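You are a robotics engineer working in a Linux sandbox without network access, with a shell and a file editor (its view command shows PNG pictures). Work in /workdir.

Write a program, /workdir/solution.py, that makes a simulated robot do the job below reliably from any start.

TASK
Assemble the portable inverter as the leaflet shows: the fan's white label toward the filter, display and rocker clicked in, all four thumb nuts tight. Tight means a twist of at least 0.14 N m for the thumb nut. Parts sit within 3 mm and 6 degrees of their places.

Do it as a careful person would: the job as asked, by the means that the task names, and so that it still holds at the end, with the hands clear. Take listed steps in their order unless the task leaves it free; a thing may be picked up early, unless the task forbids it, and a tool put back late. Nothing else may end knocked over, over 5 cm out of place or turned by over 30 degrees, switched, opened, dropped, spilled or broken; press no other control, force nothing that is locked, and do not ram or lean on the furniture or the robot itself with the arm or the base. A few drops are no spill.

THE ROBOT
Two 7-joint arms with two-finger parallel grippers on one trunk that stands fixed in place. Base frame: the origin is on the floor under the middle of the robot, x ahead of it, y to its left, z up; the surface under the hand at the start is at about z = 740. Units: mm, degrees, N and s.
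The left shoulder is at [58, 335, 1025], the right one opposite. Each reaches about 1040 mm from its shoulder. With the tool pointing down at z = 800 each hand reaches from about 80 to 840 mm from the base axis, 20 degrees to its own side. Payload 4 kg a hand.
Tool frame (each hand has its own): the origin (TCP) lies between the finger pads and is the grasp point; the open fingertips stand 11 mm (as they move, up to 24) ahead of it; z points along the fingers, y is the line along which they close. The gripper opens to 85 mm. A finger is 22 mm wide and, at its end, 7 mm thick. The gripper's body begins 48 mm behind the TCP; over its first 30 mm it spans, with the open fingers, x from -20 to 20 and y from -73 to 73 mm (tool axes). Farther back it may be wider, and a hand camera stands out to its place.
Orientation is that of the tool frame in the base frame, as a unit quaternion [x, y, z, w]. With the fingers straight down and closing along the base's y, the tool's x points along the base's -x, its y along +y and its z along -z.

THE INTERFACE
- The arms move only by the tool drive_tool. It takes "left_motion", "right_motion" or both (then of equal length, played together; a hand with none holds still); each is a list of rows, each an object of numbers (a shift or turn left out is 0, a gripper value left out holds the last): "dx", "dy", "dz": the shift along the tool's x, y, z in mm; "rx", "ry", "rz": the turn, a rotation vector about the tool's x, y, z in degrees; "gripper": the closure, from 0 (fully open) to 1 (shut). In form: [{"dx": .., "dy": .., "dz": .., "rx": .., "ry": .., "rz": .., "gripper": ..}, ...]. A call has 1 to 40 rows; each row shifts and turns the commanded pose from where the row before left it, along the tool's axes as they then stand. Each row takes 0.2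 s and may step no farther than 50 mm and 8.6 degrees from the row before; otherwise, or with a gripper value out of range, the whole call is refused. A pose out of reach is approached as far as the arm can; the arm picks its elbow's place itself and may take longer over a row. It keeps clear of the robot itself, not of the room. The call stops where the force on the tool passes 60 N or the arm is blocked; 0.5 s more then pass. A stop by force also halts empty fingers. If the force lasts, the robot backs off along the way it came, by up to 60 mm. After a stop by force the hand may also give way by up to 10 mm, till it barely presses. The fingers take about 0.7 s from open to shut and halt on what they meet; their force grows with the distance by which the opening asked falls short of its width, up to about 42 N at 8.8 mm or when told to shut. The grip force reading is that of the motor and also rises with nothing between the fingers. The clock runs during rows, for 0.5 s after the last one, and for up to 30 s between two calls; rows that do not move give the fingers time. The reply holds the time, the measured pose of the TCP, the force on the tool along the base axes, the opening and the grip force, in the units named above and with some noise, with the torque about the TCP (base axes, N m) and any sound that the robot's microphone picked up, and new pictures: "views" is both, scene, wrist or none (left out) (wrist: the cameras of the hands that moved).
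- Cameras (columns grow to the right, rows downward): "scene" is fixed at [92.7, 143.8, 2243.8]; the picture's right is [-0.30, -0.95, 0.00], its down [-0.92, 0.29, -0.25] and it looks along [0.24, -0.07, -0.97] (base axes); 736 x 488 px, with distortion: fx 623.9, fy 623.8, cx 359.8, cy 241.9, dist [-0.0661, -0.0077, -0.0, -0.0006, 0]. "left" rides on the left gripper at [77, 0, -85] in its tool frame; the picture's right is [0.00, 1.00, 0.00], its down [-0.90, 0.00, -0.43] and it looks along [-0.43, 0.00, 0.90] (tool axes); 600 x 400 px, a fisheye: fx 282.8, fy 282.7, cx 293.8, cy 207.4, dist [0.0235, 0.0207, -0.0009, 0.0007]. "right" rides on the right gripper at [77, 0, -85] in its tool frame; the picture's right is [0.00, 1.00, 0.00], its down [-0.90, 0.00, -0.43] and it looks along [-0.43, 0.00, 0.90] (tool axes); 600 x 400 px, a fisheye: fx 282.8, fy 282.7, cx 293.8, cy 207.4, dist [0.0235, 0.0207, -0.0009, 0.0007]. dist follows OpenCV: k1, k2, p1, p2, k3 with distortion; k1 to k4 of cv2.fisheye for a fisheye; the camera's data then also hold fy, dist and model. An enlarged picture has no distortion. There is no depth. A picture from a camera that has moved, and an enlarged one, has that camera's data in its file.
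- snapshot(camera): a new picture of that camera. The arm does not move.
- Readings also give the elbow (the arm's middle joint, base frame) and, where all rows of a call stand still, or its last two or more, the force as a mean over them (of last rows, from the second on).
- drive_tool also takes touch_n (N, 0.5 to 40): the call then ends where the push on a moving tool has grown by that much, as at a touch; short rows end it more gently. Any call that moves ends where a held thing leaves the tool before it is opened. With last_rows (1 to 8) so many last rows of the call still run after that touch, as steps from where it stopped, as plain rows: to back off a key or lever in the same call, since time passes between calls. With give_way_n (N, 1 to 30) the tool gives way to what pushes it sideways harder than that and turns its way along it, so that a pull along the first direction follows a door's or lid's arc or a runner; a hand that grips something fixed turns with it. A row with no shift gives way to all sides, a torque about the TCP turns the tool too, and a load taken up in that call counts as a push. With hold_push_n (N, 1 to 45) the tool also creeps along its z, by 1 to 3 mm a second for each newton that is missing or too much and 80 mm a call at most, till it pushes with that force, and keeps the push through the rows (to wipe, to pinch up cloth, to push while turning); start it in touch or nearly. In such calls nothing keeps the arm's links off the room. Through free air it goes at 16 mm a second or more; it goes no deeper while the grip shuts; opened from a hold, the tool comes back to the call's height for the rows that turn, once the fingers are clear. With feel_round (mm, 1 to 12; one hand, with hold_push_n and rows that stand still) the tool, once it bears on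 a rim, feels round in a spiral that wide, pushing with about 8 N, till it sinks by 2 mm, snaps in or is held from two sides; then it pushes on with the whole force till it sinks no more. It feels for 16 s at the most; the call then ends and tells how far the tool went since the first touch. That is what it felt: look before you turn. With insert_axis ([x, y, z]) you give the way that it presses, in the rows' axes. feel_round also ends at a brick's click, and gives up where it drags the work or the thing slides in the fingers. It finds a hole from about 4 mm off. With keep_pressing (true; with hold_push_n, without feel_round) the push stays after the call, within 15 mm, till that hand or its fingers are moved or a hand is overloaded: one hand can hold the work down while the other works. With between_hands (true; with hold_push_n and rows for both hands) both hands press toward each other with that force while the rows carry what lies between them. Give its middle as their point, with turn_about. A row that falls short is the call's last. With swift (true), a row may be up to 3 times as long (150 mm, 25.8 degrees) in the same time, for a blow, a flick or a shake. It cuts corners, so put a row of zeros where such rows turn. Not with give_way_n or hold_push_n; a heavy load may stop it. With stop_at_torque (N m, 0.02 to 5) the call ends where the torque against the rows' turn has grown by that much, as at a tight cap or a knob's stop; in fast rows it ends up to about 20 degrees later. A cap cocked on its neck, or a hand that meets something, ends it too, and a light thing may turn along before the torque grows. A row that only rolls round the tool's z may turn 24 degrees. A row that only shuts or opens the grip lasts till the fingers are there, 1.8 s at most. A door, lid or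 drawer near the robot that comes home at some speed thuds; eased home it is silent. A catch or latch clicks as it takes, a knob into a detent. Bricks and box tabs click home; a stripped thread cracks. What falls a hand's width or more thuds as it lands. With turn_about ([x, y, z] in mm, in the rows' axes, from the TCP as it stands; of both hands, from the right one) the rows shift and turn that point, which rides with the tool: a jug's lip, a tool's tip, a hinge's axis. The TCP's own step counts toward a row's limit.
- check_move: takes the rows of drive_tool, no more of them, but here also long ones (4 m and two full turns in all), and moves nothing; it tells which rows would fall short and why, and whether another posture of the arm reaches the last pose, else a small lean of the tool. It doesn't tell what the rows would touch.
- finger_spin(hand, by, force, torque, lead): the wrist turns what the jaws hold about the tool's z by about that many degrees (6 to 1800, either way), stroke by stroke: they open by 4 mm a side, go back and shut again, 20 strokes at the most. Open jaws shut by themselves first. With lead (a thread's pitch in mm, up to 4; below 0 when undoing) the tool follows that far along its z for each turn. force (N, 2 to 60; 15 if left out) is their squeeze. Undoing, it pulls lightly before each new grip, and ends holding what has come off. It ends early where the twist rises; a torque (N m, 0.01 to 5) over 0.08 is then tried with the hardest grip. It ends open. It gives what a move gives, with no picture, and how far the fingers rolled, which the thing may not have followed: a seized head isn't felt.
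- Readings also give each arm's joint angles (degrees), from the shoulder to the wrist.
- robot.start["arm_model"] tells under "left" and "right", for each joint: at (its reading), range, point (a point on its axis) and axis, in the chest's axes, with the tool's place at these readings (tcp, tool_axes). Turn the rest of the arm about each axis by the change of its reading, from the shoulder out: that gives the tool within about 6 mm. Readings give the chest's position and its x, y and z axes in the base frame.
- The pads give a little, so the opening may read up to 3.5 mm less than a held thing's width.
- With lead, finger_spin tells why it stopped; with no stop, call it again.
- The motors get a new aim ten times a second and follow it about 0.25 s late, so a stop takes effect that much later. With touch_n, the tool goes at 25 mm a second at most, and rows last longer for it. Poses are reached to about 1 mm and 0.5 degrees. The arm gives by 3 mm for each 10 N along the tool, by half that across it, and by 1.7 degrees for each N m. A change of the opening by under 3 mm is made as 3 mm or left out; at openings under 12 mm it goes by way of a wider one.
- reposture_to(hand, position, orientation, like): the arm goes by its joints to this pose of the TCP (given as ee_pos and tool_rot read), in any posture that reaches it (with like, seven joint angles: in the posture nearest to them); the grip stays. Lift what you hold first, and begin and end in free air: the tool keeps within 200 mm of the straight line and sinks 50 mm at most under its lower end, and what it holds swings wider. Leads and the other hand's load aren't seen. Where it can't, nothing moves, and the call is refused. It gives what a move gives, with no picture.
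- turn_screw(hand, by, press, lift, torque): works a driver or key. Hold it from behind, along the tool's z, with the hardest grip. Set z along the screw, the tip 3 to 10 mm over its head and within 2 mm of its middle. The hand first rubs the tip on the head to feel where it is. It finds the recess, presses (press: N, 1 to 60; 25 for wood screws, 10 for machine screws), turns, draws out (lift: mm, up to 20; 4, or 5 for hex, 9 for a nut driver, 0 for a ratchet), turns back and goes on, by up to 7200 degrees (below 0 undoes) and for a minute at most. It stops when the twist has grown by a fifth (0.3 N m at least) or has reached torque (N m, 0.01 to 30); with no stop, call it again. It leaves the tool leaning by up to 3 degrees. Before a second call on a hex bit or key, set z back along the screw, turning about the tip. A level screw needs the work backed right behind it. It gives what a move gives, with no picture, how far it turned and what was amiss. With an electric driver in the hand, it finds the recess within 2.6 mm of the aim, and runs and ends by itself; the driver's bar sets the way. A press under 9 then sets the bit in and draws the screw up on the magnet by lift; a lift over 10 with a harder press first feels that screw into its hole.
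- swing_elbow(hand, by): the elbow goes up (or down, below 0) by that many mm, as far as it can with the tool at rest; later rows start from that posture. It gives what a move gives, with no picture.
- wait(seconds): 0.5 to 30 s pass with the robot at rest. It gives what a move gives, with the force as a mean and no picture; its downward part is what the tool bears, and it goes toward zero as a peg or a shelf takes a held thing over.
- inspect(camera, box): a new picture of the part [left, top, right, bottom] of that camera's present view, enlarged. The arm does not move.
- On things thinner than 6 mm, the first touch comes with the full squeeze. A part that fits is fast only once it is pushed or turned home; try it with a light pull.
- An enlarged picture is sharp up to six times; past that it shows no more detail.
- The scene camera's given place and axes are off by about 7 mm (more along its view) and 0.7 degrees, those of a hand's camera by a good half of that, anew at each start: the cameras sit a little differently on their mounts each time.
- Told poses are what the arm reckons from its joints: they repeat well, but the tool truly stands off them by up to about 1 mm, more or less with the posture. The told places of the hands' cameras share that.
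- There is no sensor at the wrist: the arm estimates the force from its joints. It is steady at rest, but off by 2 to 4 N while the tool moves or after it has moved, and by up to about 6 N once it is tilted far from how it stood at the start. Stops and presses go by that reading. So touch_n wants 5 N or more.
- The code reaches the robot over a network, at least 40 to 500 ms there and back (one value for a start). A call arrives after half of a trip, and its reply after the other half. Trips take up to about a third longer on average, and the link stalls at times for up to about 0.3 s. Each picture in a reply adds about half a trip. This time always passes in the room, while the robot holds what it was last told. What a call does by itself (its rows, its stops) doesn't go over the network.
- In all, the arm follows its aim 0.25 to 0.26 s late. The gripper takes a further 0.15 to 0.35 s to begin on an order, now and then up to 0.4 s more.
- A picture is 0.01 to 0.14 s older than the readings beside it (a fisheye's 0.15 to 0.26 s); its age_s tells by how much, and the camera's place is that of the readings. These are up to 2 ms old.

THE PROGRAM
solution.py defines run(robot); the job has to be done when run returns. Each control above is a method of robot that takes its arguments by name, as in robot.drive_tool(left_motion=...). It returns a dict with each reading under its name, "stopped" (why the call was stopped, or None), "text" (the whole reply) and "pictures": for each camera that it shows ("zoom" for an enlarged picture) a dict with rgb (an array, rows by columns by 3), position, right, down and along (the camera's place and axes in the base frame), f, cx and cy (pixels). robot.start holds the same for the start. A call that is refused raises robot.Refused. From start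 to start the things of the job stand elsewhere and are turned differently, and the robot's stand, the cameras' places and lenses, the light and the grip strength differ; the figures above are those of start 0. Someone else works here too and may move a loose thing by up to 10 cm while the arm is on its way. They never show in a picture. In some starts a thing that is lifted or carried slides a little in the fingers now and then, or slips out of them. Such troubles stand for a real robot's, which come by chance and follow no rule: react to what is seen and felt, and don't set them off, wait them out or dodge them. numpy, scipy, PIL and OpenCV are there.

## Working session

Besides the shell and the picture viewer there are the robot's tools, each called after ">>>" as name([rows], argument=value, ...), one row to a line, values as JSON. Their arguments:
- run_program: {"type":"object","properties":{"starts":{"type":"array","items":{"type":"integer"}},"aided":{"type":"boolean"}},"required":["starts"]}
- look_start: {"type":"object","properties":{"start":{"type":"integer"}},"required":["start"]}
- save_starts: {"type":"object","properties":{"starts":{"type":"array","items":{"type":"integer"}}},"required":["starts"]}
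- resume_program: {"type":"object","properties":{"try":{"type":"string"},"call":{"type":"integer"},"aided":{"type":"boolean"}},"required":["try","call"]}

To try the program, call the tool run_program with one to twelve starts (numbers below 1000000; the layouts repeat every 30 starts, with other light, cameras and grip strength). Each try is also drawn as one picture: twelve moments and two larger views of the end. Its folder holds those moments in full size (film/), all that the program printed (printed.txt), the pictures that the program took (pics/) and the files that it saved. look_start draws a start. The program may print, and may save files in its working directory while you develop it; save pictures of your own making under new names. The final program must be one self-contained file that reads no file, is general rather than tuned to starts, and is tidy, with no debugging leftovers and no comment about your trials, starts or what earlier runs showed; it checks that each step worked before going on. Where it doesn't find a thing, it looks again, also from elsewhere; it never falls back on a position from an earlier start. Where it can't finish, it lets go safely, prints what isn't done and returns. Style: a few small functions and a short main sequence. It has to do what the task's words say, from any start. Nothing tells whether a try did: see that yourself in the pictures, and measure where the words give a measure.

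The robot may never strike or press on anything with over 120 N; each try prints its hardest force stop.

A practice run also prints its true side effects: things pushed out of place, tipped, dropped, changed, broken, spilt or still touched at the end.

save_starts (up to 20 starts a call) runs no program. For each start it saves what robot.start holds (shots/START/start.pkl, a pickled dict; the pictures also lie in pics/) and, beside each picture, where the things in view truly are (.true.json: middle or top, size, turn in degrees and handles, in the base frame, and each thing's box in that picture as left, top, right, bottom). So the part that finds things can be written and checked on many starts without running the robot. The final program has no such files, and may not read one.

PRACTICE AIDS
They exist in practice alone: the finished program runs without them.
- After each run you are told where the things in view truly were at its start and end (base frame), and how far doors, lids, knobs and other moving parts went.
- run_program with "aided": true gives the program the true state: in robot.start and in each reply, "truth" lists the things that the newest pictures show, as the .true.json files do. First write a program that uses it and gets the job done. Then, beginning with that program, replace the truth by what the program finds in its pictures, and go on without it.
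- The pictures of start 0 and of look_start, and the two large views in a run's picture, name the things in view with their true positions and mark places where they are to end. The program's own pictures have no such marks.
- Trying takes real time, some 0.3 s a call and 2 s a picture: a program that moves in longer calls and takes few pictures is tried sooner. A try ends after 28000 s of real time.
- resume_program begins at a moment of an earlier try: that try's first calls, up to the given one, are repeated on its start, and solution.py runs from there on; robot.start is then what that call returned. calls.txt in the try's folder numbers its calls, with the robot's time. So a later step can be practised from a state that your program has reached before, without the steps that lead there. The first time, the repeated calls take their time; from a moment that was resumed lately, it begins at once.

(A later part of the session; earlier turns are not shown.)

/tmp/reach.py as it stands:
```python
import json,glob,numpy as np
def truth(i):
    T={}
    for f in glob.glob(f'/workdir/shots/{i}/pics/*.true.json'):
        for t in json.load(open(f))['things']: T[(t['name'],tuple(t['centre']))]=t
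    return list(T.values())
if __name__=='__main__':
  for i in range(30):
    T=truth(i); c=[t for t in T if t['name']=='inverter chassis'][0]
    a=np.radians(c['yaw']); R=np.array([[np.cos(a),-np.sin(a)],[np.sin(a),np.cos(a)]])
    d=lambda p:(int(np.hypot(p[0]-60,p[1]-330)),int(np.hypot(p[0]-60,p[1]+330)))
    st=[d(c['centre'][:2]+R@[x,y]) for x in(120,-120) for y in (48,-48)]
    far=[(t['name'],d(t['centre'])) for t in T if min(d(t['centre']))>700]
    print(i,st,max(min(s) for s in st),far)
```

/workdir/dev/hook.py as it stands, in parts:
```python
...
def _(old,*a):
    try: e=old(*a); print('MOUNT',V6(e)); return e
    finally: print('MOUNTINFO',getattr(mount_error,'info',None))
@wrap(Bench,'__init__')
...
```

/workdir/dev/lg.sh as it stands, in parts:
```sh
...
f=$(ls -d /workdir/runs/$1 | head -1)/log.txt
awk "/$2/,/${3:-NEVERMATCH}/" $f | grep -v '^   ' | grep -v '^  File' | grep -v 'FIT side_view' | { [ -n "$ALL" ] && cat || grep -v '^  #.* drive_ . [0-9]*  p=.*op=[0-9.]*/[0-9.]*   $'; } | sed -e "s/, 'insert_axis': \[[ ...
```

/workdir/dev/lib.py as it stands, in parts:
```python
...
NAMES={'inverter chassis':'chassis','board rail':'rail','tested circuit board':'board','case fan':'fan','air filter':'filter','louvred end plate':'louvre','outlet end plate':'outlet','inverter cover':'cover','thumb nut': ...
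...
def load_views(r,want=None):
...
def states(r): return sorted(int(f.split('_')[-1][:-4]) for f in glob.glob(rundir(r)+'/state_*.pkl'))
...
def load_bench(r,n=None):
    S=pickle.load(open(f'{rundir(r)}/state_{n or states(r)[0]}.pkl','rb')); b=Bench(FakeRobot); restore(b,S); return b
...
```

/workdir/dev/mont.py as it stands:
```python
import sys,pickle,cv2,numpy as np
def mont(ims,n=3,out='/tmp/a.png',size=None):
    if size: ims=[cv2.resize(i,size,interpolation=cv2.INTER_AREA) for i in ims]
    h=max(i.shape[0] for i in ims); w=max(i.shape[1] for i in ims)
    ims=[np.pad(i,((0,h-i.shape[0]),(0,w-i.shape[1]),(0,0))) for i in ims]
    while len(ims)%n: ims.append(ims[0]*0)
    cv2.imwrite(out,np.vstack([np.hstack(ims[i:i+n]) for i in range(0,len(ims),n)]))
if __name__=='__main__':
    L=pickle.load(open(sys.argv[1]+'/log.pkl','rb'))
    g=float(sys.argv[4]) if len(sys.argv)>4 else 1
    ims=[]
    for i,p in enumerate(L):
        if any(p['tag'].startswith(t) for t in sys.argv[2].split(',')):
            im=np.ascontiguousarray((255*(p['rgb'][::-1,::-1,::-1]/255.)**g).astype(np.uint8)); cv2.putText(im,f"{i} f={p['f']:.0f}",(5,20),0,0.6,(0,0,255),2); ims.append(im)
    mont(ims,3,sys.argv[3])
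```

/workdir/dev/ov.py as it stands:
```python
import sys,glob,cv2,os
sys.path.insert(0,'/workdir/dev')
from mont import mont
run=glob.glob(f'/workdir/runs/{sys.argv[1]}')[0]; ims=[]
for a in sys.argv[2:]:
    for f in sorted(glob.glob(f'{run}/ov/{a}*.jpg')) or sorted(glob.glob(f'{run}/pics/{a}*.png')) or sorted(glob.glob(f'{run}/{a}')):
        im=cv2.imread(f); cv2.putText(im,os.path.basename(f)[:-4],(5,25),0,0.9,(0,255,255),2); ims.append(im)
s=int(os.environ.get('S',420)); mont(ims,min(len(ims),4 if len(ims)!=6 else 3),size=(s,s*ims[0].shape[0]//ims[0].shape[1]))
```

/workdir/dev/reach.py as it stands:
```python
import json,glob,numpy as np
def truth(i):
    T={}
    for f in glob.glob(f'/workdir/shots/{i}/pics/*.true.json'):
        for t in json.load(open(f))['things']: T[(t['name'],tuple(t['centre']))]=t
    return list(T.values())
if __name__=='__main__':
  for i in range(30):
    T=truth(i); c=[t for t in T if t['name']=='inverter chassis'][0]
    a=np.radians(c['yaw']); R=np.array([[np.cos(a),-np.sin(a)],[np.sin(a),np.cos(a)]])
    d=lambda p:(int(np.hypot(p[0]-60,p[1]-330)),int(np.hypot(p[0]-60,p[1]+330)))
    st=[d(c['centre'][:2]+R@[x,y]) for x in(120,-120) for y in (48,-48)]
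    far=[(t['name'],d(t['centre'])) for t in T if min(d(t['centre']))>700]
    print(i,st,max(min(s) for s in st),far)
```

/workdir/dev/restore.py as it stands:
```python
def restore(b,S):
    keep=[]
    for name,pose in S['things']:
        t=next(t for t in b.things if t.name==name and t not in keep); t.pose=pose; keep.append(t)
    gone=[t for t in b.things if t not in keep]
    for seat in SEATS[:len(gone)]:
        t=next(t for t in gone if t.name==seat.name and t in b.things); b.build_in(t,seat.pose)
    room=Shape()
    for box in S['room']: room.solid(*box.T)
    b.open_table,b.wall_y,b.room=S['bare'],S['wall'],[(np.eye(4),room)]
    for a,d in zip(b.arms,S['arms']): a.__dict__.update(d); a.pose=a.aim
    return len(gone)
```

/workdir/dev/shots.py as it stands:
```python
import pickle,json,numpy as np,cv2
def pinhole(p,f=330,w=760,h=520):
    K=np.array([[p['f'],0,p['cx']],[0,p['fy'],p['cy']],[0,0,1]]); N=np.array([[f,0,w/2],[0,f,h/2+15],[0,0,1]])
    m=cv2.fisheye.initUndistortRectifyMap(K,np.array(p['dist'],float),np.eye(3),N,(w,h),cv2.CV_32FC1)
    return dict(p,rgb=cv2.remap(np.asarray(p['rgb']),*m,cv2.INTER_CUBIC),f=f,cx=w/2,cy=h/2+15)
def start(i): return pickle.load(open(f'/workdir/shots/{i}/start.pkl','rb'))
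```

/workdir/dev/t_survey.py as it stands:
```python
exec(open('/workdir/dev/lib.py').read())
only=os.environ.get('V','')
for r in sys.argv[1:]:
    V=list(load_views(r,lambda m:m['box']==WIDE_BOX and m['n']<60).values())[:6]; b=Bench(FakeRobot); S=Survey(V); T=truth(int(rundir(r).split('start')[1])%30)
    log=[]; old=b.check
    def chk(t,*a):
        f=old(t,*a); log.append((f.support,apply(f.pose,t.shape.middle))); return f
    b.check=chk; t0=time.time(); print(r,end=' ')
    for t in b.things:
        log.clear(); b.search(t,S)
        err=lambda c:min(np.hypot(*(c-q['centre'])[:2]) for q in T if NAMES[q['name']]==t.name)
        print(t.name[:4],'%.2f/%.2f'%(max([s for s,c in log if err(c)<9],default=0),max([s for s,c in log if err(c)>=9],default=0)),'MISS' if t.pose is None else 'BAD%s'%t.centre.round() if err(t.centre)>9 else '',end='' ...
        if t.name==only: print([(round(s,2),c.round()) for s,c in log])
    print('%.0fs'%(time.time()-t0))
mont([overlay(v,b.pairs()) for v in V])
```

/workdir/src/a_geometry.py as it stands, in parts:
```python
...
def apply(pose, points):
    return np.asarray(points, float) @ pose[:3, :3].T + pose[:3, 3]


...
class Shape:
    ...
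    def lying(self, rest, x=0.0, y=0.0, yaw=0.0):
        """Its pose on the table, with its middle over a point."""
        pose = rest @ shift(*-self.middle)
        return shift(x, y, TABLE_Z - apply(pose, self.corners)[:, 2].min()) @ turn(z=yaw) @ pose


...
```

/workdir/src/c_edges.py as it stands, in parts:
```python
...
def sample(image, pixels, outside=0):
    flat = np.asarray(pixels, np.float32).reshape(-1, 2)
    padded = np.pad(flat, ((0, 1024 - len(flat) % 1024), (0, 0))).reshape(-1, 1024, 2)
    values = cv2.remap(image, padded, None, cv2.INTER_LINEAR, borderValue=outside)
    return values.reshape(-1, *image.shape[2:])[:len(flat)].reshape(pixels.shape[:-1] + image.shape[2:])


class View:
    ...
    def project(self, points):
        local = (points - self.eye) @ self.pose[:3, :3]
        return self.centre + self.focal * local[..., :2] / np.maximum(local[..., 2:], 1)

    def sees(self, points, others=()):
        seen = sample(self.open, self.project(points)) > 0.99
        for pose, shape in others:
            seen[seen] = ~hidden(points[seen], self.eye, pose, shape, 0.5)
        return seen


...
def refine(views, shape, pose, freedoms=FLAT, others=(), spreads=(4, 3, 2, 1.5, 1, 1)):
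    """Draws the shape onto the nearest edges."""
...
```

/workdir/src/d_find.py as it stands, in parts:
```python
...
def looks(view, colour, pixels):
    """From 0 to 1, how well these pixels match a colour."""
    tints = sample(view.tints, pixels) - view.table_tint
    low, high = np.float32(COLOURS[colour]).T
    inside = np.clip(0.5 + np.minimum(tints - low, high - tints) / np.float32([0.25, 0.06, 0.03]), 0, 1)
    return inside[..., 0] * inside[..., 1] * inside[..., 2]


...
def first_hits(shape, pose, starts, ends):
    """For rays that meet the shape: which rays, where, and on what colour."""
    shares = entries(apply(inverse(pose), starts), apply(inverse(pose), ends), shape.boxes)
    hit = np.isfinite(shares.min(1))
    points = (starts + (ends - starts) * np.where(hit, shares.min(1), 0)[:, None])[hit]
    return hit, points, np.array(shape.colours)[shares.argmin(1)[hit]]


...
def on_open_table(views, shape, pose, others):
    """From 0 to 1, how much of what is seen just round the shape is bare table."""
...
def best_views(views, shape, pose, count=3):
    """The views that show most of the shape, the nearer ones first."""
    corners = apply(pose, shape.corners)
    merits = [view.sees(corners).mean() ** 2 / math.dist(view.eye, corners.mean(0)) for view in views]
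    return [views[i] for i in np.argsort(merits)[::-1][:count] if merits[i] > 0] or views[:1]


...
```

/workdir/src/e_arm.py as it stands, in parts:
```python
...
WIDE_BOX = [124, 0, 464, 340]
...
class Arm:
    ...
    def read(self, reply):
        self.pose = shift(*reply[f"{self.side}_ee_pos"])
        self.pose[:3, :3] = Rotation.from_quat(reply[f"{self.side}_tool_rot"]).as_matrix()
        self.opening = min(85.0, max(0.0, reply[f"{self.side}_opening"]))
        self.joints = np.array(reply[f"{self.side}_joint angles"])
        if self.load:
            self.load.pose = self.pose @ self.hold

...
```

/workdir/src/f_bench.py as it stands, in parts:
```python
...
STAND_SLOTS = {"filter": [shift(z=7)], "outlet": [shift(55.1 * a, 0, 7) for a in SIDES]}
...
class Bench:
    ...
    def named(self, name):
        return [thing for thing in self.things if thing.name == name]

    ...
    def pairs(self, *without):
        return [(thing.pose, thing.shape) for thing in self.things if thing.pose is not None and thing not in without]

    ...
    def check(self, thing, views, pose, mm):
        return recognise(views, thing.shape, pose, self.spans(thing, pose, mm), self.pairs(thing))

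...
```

```bash
cd /workdir && grep -h MOUNTINFO runs/01[45]*/log.txt | tr '\n' ' ' | sed 's/MOUNTINFO//g;s/np.float64//g'; echo; for s in 133 142 146; do grep -v '^  #' runs/015_start$s/log.txt | head -12 | cut -c1-150; done; ls runs/015_start142/pics | head -30
```

```text
 ([0.91, 0.83, 0.83], (0.56))  ([0.86, 0.85, 0.88], (0.39))  ([0.82, 0.82, 0.83], (0.5))  ([0.83, 0.85, 0.84], (0.57))  ([0.9, 0.87, 0.88], (0.57))  ([0.91, 0.85, 0.84], (0.91))  ([0.89, 0.89, 0.87], (0.38))  ([0.9, 0.83, 0.82], (0.38))  ([0.83, 0.86, 0.87], (0.11))  ([0.92, 0.84, 0.84], (0.59))  ([0.9, 0.86, 0.84], (0.4))  ([0.88, 0.84, 0.86], (0.31))  ([0.87, 0.86, 0.83], (0.27))  ([0.9, 0.85, 0.86], (0.28))  ([0.94, 0.86, 0.83], (0.22))  ([0.88, 0.87, 0.86], (0.78))  ([0.91, 0.86, 0.88], (0.53))  ([0.88, 0.87, 0.86], (0.63))  ([0.91, 0.88, 0.85], (0.38))  ([0.89, 0.85, 0.82], (0.34))  ([0.89, 0.86, 0.86], (0.34))  ([0.93, 0.86, 0.87], (0.17))  ([0.9, 0.86, 0.88], (0.43))  ([0.93, 0.86, 0.82], (0.31))  ([0.92, 0.33, 0.3], (9.3))  ([0.92, 0.79, 0.86], (0.37))  ([0.88, 0.84, 0.85], (0.49))  ([0.88, 0.84, 0.85], (0.34))  ([0.92, 0.87, 0.87], (0.5))  ([0.89, 0.87, 0.85], (1.07))  ([0.94, 0.85, 0.89], (0.42))  ([0.92, 0.81, 0.83], (0.48))  ([0.91, 0.87, 0.89], (0.42))  ([0.85, 0.84, 0.84], (0.17))  ([0.9, 0.84, 0.87], (0.65))  ([0.92, 0.79, 0.83], (0.37))  ([0.89, 0.8, 0.83], (0.2))  ([0.87, 0.82, 0.84], (0.43))  ([0.88, 0.8, 0.82], (0.34))  ([0.91, 0.31, 0.3], (4.91))  ([0.91, 0.33, 0.3], (12.15))  ([0.91, 0.32, 0.3], (8.72))  ([0.91, 0.33, 0.32], (10.97))  ([0.92, 0.79, 0.82], (0.23))  ([0.92, 0.8, 0.84], (0.28))  ([0.84, 0.83, 0.81], (0.98))  ([0.89, 0.81, 0.82], (0.49))  ([0.87, 0.22, 0.28], (12.7))  ([0.86, 0.31, 0.32], (7.01))  ([0.87, 0.24, 0.28], (12.41))  ([0.86, 0.29, 0.32], (6.07))  ([0.79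, 0.8, 0.77], (0.52))  ([0.93, 0.86, 0.88], (0.33)) 
   check chassis [ 673. -128.  786.] 0.18
   check chassis [606. 146. 786.] 0.29
   check chassis [ 682. -151.  786.] 0.20
   check chassis [ 706. -198.  786.] 0.16
MOUNTINFO ([0.92, 0.33, 0.3], np.float64(9.3))
Trouble: the camera's place is not clear
WHERE persist > survey > calibrate > mount_error
   check chassis [ 670. -129.  786.] 0.18
   check chassis [605. 135. 786.] 0.21
   check chassis [ 717. -206.  786.] 0.15
   check chassis [630. 148. 786.] 0.69
MOUNT [-2.07  0.33 -3.6  -0.04  0.06  0.17]
   check chassis [ 697. -148.  786.] 0.20
   check chassis [ 698. -171.  786.] 0.21
   check chassis [ 672. -159.  786.] 0.18
   check chassis [ 727. -161.  786.] 0.20
MOUNTINFO ([0.91, 0.31, 0.3], np.float64(4.91))
Trouble: the camera's place is not clear
WHERE persist > survey > calibrate > mount_error
   check chassis [ 697. -148.  786.] 0.20
   check chassis [ 698. -171.  786.] 0.21
   check chassis [ 675. -162.  786.] 0.16
   check chassis [ 717. -161.  786.] 0.20
MOUNTINFO ([0.91, 0.33, 0.3], np.float64(12.15))
   check chassis [ 659. -206.  786.] 0.17
   check chassis [ 635. -199.  786.] 0.16
   check chassis [ 638. -236.  786.] 0.17
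   check chassis [ 680. -247.  786.] 0.14
MOUNTINFO ([0.87, 0.22, 0.28], np.float64(12.7))
Trouble: the camera's place is not clear
WHERE persist > survey > calibrate > mount_error
   check chassis [ 659. -206.  786.] 0.17
   check chassis [ 638. -198.  786.] 0.17
   check chassis [ 646. -232.  786.] 0.17
   check chassis [ 633. -259.  786.] 0.18
MOUNTINFO ([0.86, 0.31, 0.32], np.float64(7.01))
000_left.json
000_left.png
000_right.json
000_right.png
000_scene.json
000_scene.png
005_zoom.json
005_zoom.png
008_zoom.json
008_zoom.png
012_zoom.json
012_zoom.png
016_zoom.json
016_zoom.png
020_zoom.json
020_zoom.png
022_zoom.json
022_zoom.png
024_zoom.json
024_zoom.png
028_zoom.json
028_zoom.png
031_zoom.json
031_zoom.png
035_zoom.json
035_zoom.png
039_zoom.json
039_zoom.png
043_zoom.json
043_zoom.png
```

```bash
cd /workdir && python dev/ov.py 015_start142 000_scene 005 008 012 && cp /tmp/a.png /tmp/b.png && ls runs/015_start137/ov && python dev/ov.py 015_start137 '0*survey'
```

```text
004_survey.jpg
007_survey.jpg
010_survey.jpg
023_survey.jpg
026_survey.jpg
029_survey.jpg
```

View /tmp/b.png

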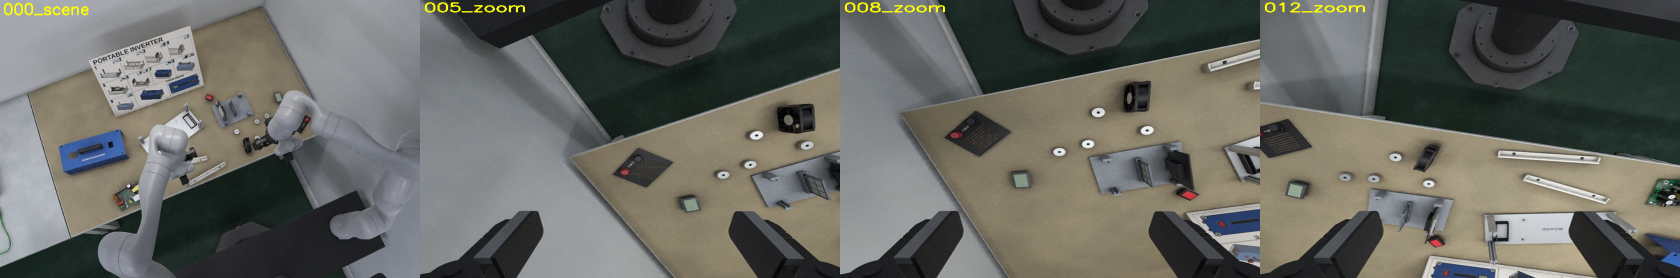

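View /tmp/a.png

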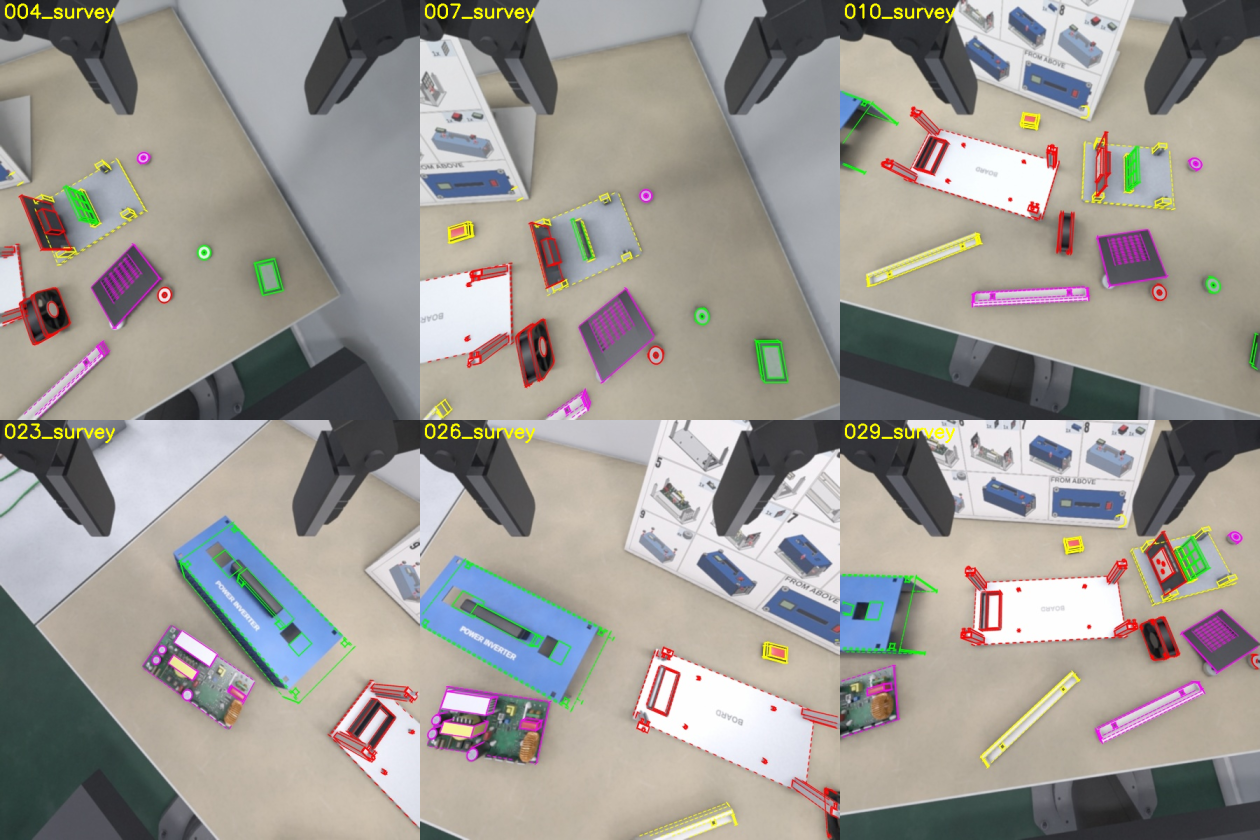

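```bash
cd /workdir && time (ls -d runs/014* runs/015* runs/009* | sed 's/runs.//' | grep -v -e 142 -e 146 -e 133 | xargs -P2 -n13 python dev/t_survey.py 2>&1 | sed 's/0\./\./g')
```

```text
014_start129 chas .69/.31 cove .65/.26 boar .54/.29 stan .65/.29 outl .68/.16 filt .69/.00 rail .79/.43 rail .77/.49 fan .67/.39 disp .60/.21 louv .83/.38 rock .37/.40 BAD[ 39. -462.  751.]nut .84/.00 nut .80/.27 nut .76/.27 nut .68/.27 26s
014_start131 chas .79/.39 cove .71/.39 boar .59/.36 stan .57/.25 outl .73/.26 filt .80/.00 rail .83/.00 rail .81/.25 fan .76/.42 disp .74/.22 louv .85/.38 rock .54/.06 nut .86/.00 nut .86/.16 nut .84/.20 nut .84/.31 24s
014_start132 chas .78/.41 cove .70/.44 boar .57/.30 stan .65/.30 outl .66/.14 filt .76/.00 rail .83/.50 rail .72/.50 fan .69/.35 disp .71/.24 louv .86/.37 rock .52/.08 nut .87/.00 nut .83/.23 nut .83/.23 nut .77/.25 23s
015_start135 chas .77/.40 cove .73/.35 boar .65/.34 stan .48/.23 outl .61/.25 filt .76/.00 rail .78/.38 rail .74/.38 fan .64/.32 disp .63/.25 louv .75/.20 rock .46/.41 nut .80/.00 nut .77/.20 nut .76/.20 nut .72/.32 27s
015_start136 chas .79/.40 cove .72/.35 boar .63/.32 stan .63/.23 outl .71/.16 filt .79/.00 rail .78/.47 rail .75/.48 fan .77/.38 disp .71/.24 louv .86/.32 rock .52/.03 nut .86/.00 nut .84/.18 nut .83/.18 nut .83/.21 24s
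015_start137 chas .71/.42 cove .00/.33 BAD[525. 437. 794.]boar .66/.34 stan .62/.22 outl .74/.14 filt .74/.00 rail .73/.41 rail .69/.49 fan .75/.29 disp .71/.14 louv .78/.38 rock .40/.36 nut .86/.22 nut .84/.22 nut .81/.22 nut .00/.56 BAD[658. -63. 756.]30s
015_start138 chas .74/.36 cove .65/.33 boar .64/.36 stan .61/.25 outl .67/.12 filt .77/.00 rail .75/.00 rail .67/.48 fan .73/.38 disp .77/.18 louv .80/.33 rock .33/.38 BAD[293.  14. 759.]nut .82/.00 nut .81/.20 nut .81/.21 nut .81/.31 28s
015_start140 chas .70/.32 cove .67/.35 boar .53/.27 stan .63/.33 outl .76/.16 filt .84/.00 rail .78/.00 rail .77/.45 fan .71/.29 disp .75/.16 louv .84/.25 rock .45/.19 nut .85/.00 nut .83/.19 nut .82/.21 nut .70/.21 27s
015_start141 chas .74/.31 cove .68/.28 boar .51/.25 stan .60/.21 outl .61/.17 filt .70/.00 rail .79/.53 rail .76/.53 fan .69/.37 disp .52/.15 louv .37/.34 rock .45/.20 nut .83/.00 nut .81/.27 nut .81/.27 nut .80/.27 52s
015_start143 chas .71/.41 cove .69/.37 boar .58/.20 stan .60/.28 outl .68/.13 filt .70/.00 rail .70/.48 rail .68/.37 fan .60/.42 disp .65/.24 louv .80/.32 rock .40/.25 nut .77/.00 nut .75/.18 nut .70/.30 nut .70/.30 29s
015_start145 chas .71/.28 cove .66/.40 boar .64/.33 stan .56/.20 outl .40/.67 BAD[ 665. -446.  742.]filt .74/.00 rail .76/.45 rail .72/.52 fan .63/.29 disp .68/.15 louv .00/.30 MISSrock .51/.08 nut .83/.00 nut .81/.22 nut .80/.22 nut .78/.22 53s
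015_start147 chas .72/.38 cove .70/.35 boar .71/.40 stan .55/.18 outl .60/.14 filt .71/.00 rail .77/.41 rail .66/.41 fan .58/.26 disp .66/.15 louv .60/.37 rock .47/.38 nut .80/.00 nut .78/.19 nut .76/.19 nut .69/.21 30s
009_start100 chas .73/.37 cove .69/.33 boar .65/.35 stan .63/.25 outl .69/.15 filt .77/.00 rail .70/.43 rail .70/.43 fan .76/.45 disp .76/.22 louv .86/.35 rock .49/.27 nut .84/.00 nut .84/.31 nut .83/.31 nut .82/.31 28s
009_start104 chas .71/.30 cove .67/.32 boar .64/.38 stan .61/.23 outl .71/.14 filt .74/.00 rail .80/.49 rail .74/.27 fan .70/.30 disp .70/.14 louv .84/.33 rock .35/.31 nut .83/.00 nut .82/.19 nut .79/.19 nut .76/.21 27s
009_start109 chas .73/.33 cove .67/.41 boar .59/.29 stan .70/.28 outl .36/.72 BAD[ 574. -539.  745.]filt .79/.00 rail .76/.41 rail .69/.41 fan .80/.35 disp .69/.20 louv .00/.23 MISSrock .55/.07 nut .83/.00 nut .77/.27 nut .75/.27 nut .73/.27 52s
009_start114 chas .78/.31 cove .70/.36 boar .60/.34 stan .62/.25 outl .38/.50 BAD[641. -42. 738.]filt .72/.00 rail .76/.46 rail .76/.46 fan .76/.39 disp .78/.18 louv .00/.36 BAD[259.  16. 774.]rock .54/.23 nut .85/.00 nut .84/.19 nut .84/.19 nut .80/.19 51s
014_start120 chas .73/.33 cove .69/.33 boar .64/.35 stan .61/.21 outl .41/.72 BAD[ 421. -391.  743.]filt .74/.00 rail .74/.41 rail .71/.41 fan .68/.33 disp .65/.17 louv .00/.35 BAD[262.  17. 768.]rock .47/.39 nut .82/.00 nut .79/.20 nut .79/.21 nut .73/.21 54s
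014_start121 chas .70/.30 cove .69/.37 boar .60/.27 stan .56/.23 outl .65/.13 filt .77/.00 rail .72/.49 rail .72/.47 fan .65/.31 disp .70/.13 louv .67/.32 rock .46/.30 nut .82/.00 nut .81/.18 nut .80/.18 nut .78/.18 25s
014_start122 chas .73/.32 cove .67/.39 boar .59/.27 stan .59/.36 outl .71/.18 filt .81/.00 rail .81/.52 rail .77/.52 fan .76/.47 disp .73/.20 louv .83/.34 rock .41/.36 nut .79/.00 nut .77/.24 nut .73/.25 nut .73/.31 29s
014_start123 chas .77/.35 cove .68/.41 boar .67/.26 stan .59/.27 outl .48/.63 BAD[ 536. -404.  747.]filt .87/.00 rail .72/.44 rail .65/.44 fan .82/.33 disp .79/.18 louv .00/.33 BAD[ 251. -254.  792.]rock .56/.04 nut .84/.00 nut .80/.23 nut .79/.23 nut .77/.24 53s
014_start124 chas .77/.34 cove .70/.35 boar .67/.19 stan .63/.29 outl .65/.16 filt .72/.00 rail .76/.50 rail .69/.50 fan .73/.53 disp .62/.20 louv .86/.43 rock .48/.36 nut .84/.00 nut .80/.21 nut .78/.21 nut .76/.21 29s
014_start125 chas .78/.39 cove .69/.47 boar .59/.30 stan .66/.26 outl .72/.14 filt .76/.00 rail .79/.49 rail .75/.43 fan .68/.33 disp .48/.50 BAD[ 474. -201.  741.]louv .82/.33 rock .47/.22 nut .86/.00 nut .85/.22 nut .81/.22 nut .78/.29 30s
014_start126 chas .74/.39 cove .68/.39 boar .72/.37 stan .64/.27 outl .74/.14 filt .74/.00 rail .81/.33 rail .76/.54 fan .73/.29 disp .66/.22 louv .89/.35 rock .40/.32 nut .83/.00 nut .79/.19 nut .79/.19 nut .77/.20 31s
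014_start127 chas .71/.32 cove .65/.39 boar .66/.21 stan .57/.23 outl .40/.61 BAD[ 567. -245.  748.]filt .83/.00 rail .78/.34 rail .70/.40 fan .63/.26 disp .75/.19 louv .00/.33 BAD[ 256. -251.  734.]rock .36/.34 nut .79/.00 nut .77/.15 nut .73/.21 nut .70/.21 57s
014_start128 chas .70/.30 cove .70/.40 boar .53/.32 stan .62/.22 outl .71/.13 filt .73/.00 rail .76/.51 rail .75/.51 fan .58/.30 disp .71/.23 louv .83/.34 rock .49/.22 nut .80/.00 nut .77/.18 nut .75/.51 nut .73/.51 29s
real	8m20.028s
user	14m32.933s
sys	0m1.872s
```

```bash
cd /workdir && cat > dev/t_parts.py <<'E'
# breakdown of the score at true poses: t_parts.py name[,name] RUNGLOB...
exec(open('/workdir/dev/lib.py').read())
def by_colour(views,shape,pose,others):
    steps=np.linspace(-shape.radius,shape.radius,36); fan=np.stack(np.meshgrid(steps,steps),-1).reshape(-1,2); M={}; TT={}
    for v in views:
        _,P,C=first_hits(shape,pose,v.eye,apply(pose,shape.middle)+fan@v.pose[:3,:2].T); s=v.sees(P,others)
        for c in set(C[s])-{''}:
            px=v.project(P[s&(C==c)]); M.setdefault(c,[]).extend(looks(v,c,px)); TT.setdefault(c,[]).extend(sample(v.tints,px)-v.table_tint)
    return ' '.join(f'{c}:{np.mean(M[c]):.2f}/{len(M[c])}{np.median(TT[c],0)}' for c in sorted(M))
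for name in sys.argv[1].split(','):
 for g in sys.argv[2:]:
  for d in sorted(glob.glob('/workdir/runs/'+g)):
    r=os.path.basename(d)
    if not states(r): continue
    V=list(load_views(r,lambda m:m['box']==WIDE_BOX and m['n']<=states(r)[0]).values())[-6:]; b=load_bench(r); T=truth(int(r.split('start')[1])%30)
    t=b.named(name)[0]; q=[q for q in T if NAMES[q['name']]==name][0]
    pose=t.shape.lying(t.shape.rests[0],*q['centre'][:2],q['yaw']) if name not in STAND_SLOTS else min((b.named('stand')[0].pose@s for s in STAND_SLOTS[name]),key=lambda p:np.linalg.norm(p[:2,3]-q['centre'][:2]))
    f=b.check(t,V,pose,3); W=best_views(V,t.shape,pose); o=b.pairs(t)
    print(r[-3:],name,f'{f.support:.2f} s={refine(W,t.shape,f.pose,others=o).support:.2f} t={on_open_table(W,t.shape,f.pose,o):.2f}',by_colour(W,t.shape,f.pose,o))
E
python dev/t_parts.py rocker,outlet '014*' '015*' | sed 's/0\./\./g;s/  */ /g'
```

```text
120 rocker .47 s=.79 t=1.00 dark:.10/4[-.9 -.02 -.01] dull:.23/1096[-.88 -.03 -.12] red:1.00/952[-.43 .77 -.66]
121 rocker .46 s=.81 t=1.00 dark:.54/28[-.75 -.05 -.01] dull:.16/1095[-.78 -.01 -.13] red:1.00/906[-.27 .67 -.59]
122 rocker .41 s=.79 t=1.00 dark:.37/32[-.99 -.04 -.02] dull:.14/627[-.94 .01 -.14] red:1.00/492[-.46 .74 -.62]
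123 rocker .56 s=.78 t=1.00 dull:.46/405[-1.15 -.12 -.07] red:1.00/331[-.46 .76 -.66]
124 rocker .48 s=.83 t=1.00 dark:.45/2[-.9 -.05 -.01] dull:.18/1022[-.83 -.02 -.13] red:1.00/889[-.32 .66 -.58]
125 rocker .47 s=.81 t=1.00 dark:.39/10[-.97 -.03 -.02] dull:.21/1038[-.82 -.04 -.11] red:1.00/886[-.36 .67 -.59]
126 rocker .40 s=.79 t=1.00 dark:.34/83[-1.16 -.04 -.02] dull:.13/962[-.79 .03 -.14] red:1.00/761[-.29 .73 -.62]
127 rocker .36 s=.79 t=1.00 dark:.11/11[-1.03 -.03 -.01] dull:.04/636[-1.01 .09 -.17] red:1.00/533[-.61 .75 -.63]
128 rocker .49 s=.87 t=1.00 dark:.72/6[-.97 -.07 -.01] dull:.13/657[-.99 .02 -.16] red:1.00/535[-.55 .73 -.63]
129 rocker .37 s=.80 t=1.00 dark:.15/57[-1.29 .03 -. ] dull:.12/700[-.82 -.01 -.11] red:1.00/520[-.33 .71 -.61]
131 rocker .54 s=.91 t=1.00 dark:.64/14[-.74 -.06 -.02] dull:.19/954[-.75 -.04 -.12] red:1.00/803[-.22 .54 -.5 ]
132 rocker .52 s=.84 t=1.00 dark:.67/65[-1.06 -.06 -.02] dull:.25/880[-.88 -.04 -.1 ] red:1.00/563[-.3 .64 -.56]
133 rocker .46 s=.81 t=.99 dark:.67/28[-.93 -.06 -.01] dull:.11/962[-.86 .03 -.16] red:1.00/772[-.35 .69 -.6 ]
135 rocker .46 s=.83 t=1.00 dark:.35/23[-.87 -.04 -.01] dull:.19/1098[-.8 -.02 -.12] red:1.00/962[-.35 .78 -.67]
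136 rocker .52 s=.88 t=1.00 dark:.24/25[-1.08 -.03 -.01] dull:.33/1082[-.91 -.09 -.11] red:1.00/906[-.39 .7 -.62]
137 rocker .40 s=.78 t=1.00 dark:.26/60[-1.01 -.03 -.02] dull:.16/979[-.68 . -.12] red:1.00/773[-.27 .69 -.58]
138 rocker .33 s=.75 t=1.00 dark:.07/43[-1.04 -.01 . ] dull:.12/648[-.83 -.01 -.13] red:1.00/502[-.29 .73 -.62]
140 rocker .45 s=.76 t=1.00 dark:.55/100[-1.13 -.06 -.01] dull:.22/967[-.91 -.02 -.11] red:1.00/752[-.38 .71 -.6 ]
141 rocker .45 s=.82 t=.96 dark:.53/30[-1.25 -.05 -.02] dull:.12/675[-.93 .05 -.15] red:1.00/535[-.49 .73 -.62]
143 rocker .39 s=.68 t=.96 dark:.57/10[-1.11 -.06 -.01] dull:.18/1012[-.66 -.02 -.12] red:1.00/835[-.2 .44 -.43]
145 rocker .51 s=.80 t=1.00 dark:.87/12[-.93 -.08 -.02] dull:.24/729[-.93 -.04 -.11] red:1.00/632[-.38 .76 -.64]
147 rocker .47 s=.79 t=1.00 dark:.53/23[-1.11 -.05 -.01] dull:.23/1018[-.74 -.03 -.11] red:1.00/847[-.21 .5 -.47]
120 outlet .73 s=.75 t=1.00 dark:.94/560[-1.07 -.3 -.06] label:.99/103[ .07 -.17 -.03]
121 outlet .65 s=.69 t=1.00 dark:.92/525[-1.1 -.28 -.05] label:.95/149[ .11 -.15 -.02]
122 outlet .71 s=.74 t=1.00 dark:.94/411[-.89 -.26 -.05] label:.98/133[ .13 -.16 -.03]
123 outlet .53 s=.81 t=1.00 dark:.85/490[-.97 -.26 -.05] label:.93/156[ .12 -.17 -.02]
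124 outlet .67 s=.72 t=1.00 dark:.92/565[-1.01 -.29 -.06] label:1.00/55[ .23 -.17 -.03]
125 outlet .72 s=.76 t=1.00 dark:.95/662[-1.22 -.3 -.06] label:.95/34[ .11 -.18 -.03]
126 outlet .74 s=.76 t=1.00 dark:.96/589[-1.12 -.29 -.06] label:.99/45[ .14 -.17 -.03]
127 outlet .71 s=.75 t=1.00 dark:.94/774[-1.32 -.29 -.06] label:.99/19[ .14 -.21 -.04]
128 outlet .71 s=.73 t=1.00 dark:.96/651[-1.2 -.3 -.05] label:1.00/36[ .12 -.18 -.03]
129 outlet .68 s=.75 t=1.00 dark:.95/469[-1.17 -.27 -.06] label:.83/31[ .07 -.17 -.03]
131 outlet .73 s=.76 t=1.00 dark:.95/692[-1.28 -.3 -.05] label:1.00/29[ .13 -.19 -.04]
132 outlet .66 s=.68 t=1.00 dark:.97/418[-1.23 -.29 -.06]
133 outlet .64 s=.68 t=1.00 dark:.93/438[-.88 -.27 -.05] label:.96/78[ .2 -.18 -.02]
135 outlet .61 s=.67 t=1.00 dark:.90/530[-.85 -.28 -.05] label:.97/78[ .26 -.17 -.03]
136 outlet .71 s=.75 t=1.00 dark:.93/578[-.95 -.29 -.05] label:.97/60[ .16 -.16 -.03]
137 outlet .74 s=.79 t=1.00 dark:.92/544[-.91 -.26 -.05] label:.99/161[ .1 -.14 -.02]
138 outlet .66 s=.70 t=1.00 dark:.94/680[-1.15 -.3 -.06] label:.98/36[ .13 -.17 -.03]
140 outlet .76 s=.77 t=1.00 dark:.97/726[-1.31 -.31 -.05] label:1.00/13[ .02 -.18 -.04]
141 outlet .62 s=.65 t=1.00 dark:.97/388[-1.1 -.28 -.05] label:.51/3[-.59 -.25 -.05]
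143 outlet .68 s=.71 t=1.00 dark:.94/671[-1.27 -.29 -.06] label:1.00/30[ .08 -.21 -.04]
145 outlet .60 s=.69 t=1.00 dark:.80/263[-.85 -.26 -.05] label:.95/70[ .18 -.18 -.03]
147 outlet .60 s=.65 t=1.00 dark:.87/476[-.79 -.28 -.05] label:.98/89[ .19 -.18 -.03]
```

```bash
cd /workdir && python dev/reach.py | awk '{print}' | cut -c1-200
```

```text
0 [(457, 743), (553, 801), (537, 562), (621, 637)] 621 []
1 [(596, 702), (689, 773), (698, 558), (779, 645)] 689 []
2 [(715, 521), (645, 433), (588, 649), (501, 581)] 588 []
3 [(737, 584), (697, 488), (537, 617), (481, 528)] 584 []
4 [(696, 687), (637, 592), (538, 758), (459, 673)] 687 []
5 [(734, 720), (670, 625), (589, 793), (506, 708)] 720 []
6 [(638, 552), (562, 473), (539, 709), (446, 650)] 552 []
7 [(624, 616), (533, 554), (596, 807), (501, 761)] 616 []
8 [(482, 665), (545, 758), (691, 649), (736, 744)] 736 [('thumb nut', (918, 762))]
9 [(542, 719), (635, 790), (651, 575), (730, 662)] 662 []
10 [(716, 571), (636, 489), (626, 719), (533, 657)] 626 []
11 [(653, 618), (561, 556), (631, 809), (536, 763)] 631 []
12 [(760, 675), (691, 582), (630, 767), (544, 687)] 675 [('board rail', (786, 805)), ('inverter cover', (750, 1050))]
13 [(684, 709), (598, 631), (629, 864), (533, 801)] 684 [('thumb nut', (714, 803))]
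14 [(636, 662), (557, 581), (550, 808), (456, 742)] 636 []
15 [(609, 562), (539, 480), (492, 709), (402, 646)] 562 []
16 [(429, 685), (521, 749), (550, 521), (625, 603)] 603 []
17 [(416, 682), (511, 737), (519, 495), (598, 569)] 569 []
18 [(522, 748), (618, 796), (560, 545), (651, 609)] 618 []
19 [(786, 619), (708, 531), (685, 741), (593, 669)] 685 [('thumb nut', (1058, 784)), ('thumb nut', (887, 723))]
20 [(627, 650), (541, 577), (571, 819), (475, 762)] 627 []
21 [(732, 620), (637, 562), (736, 817), (642, 774)] 736 [('louvred end plate', (938, 713))]
22 [(760, 812), (684, 719), (650, 900), (559, 818)] 760 [('power rocker', (821, 779))]
23 [(760, 730), (676, 644), (683, 859), (588, 788)] 730 [('thumb nut', (865, 752)), ('thumb nut', (940, 738))]
24 [(613, 589), (536, 511), (519, 746), (425, 686)] 589 []
25 [(698, 556), (637, 464), (545, 659), (464, 583)] 556 []
26 [(694, 713), (603, 640), (663, 882), (567, 825)] 694 [('board rail', (755, 809))]
27 [(507, 683), (601, 747), (610, 517), (690, 598)] 601 []
28 [(595, 543), (521, 466), (490, 705), (397, 648)] 543 []
29 [(661, 652), (592, 562), (536, 766), (448, 691)] 652 []
```

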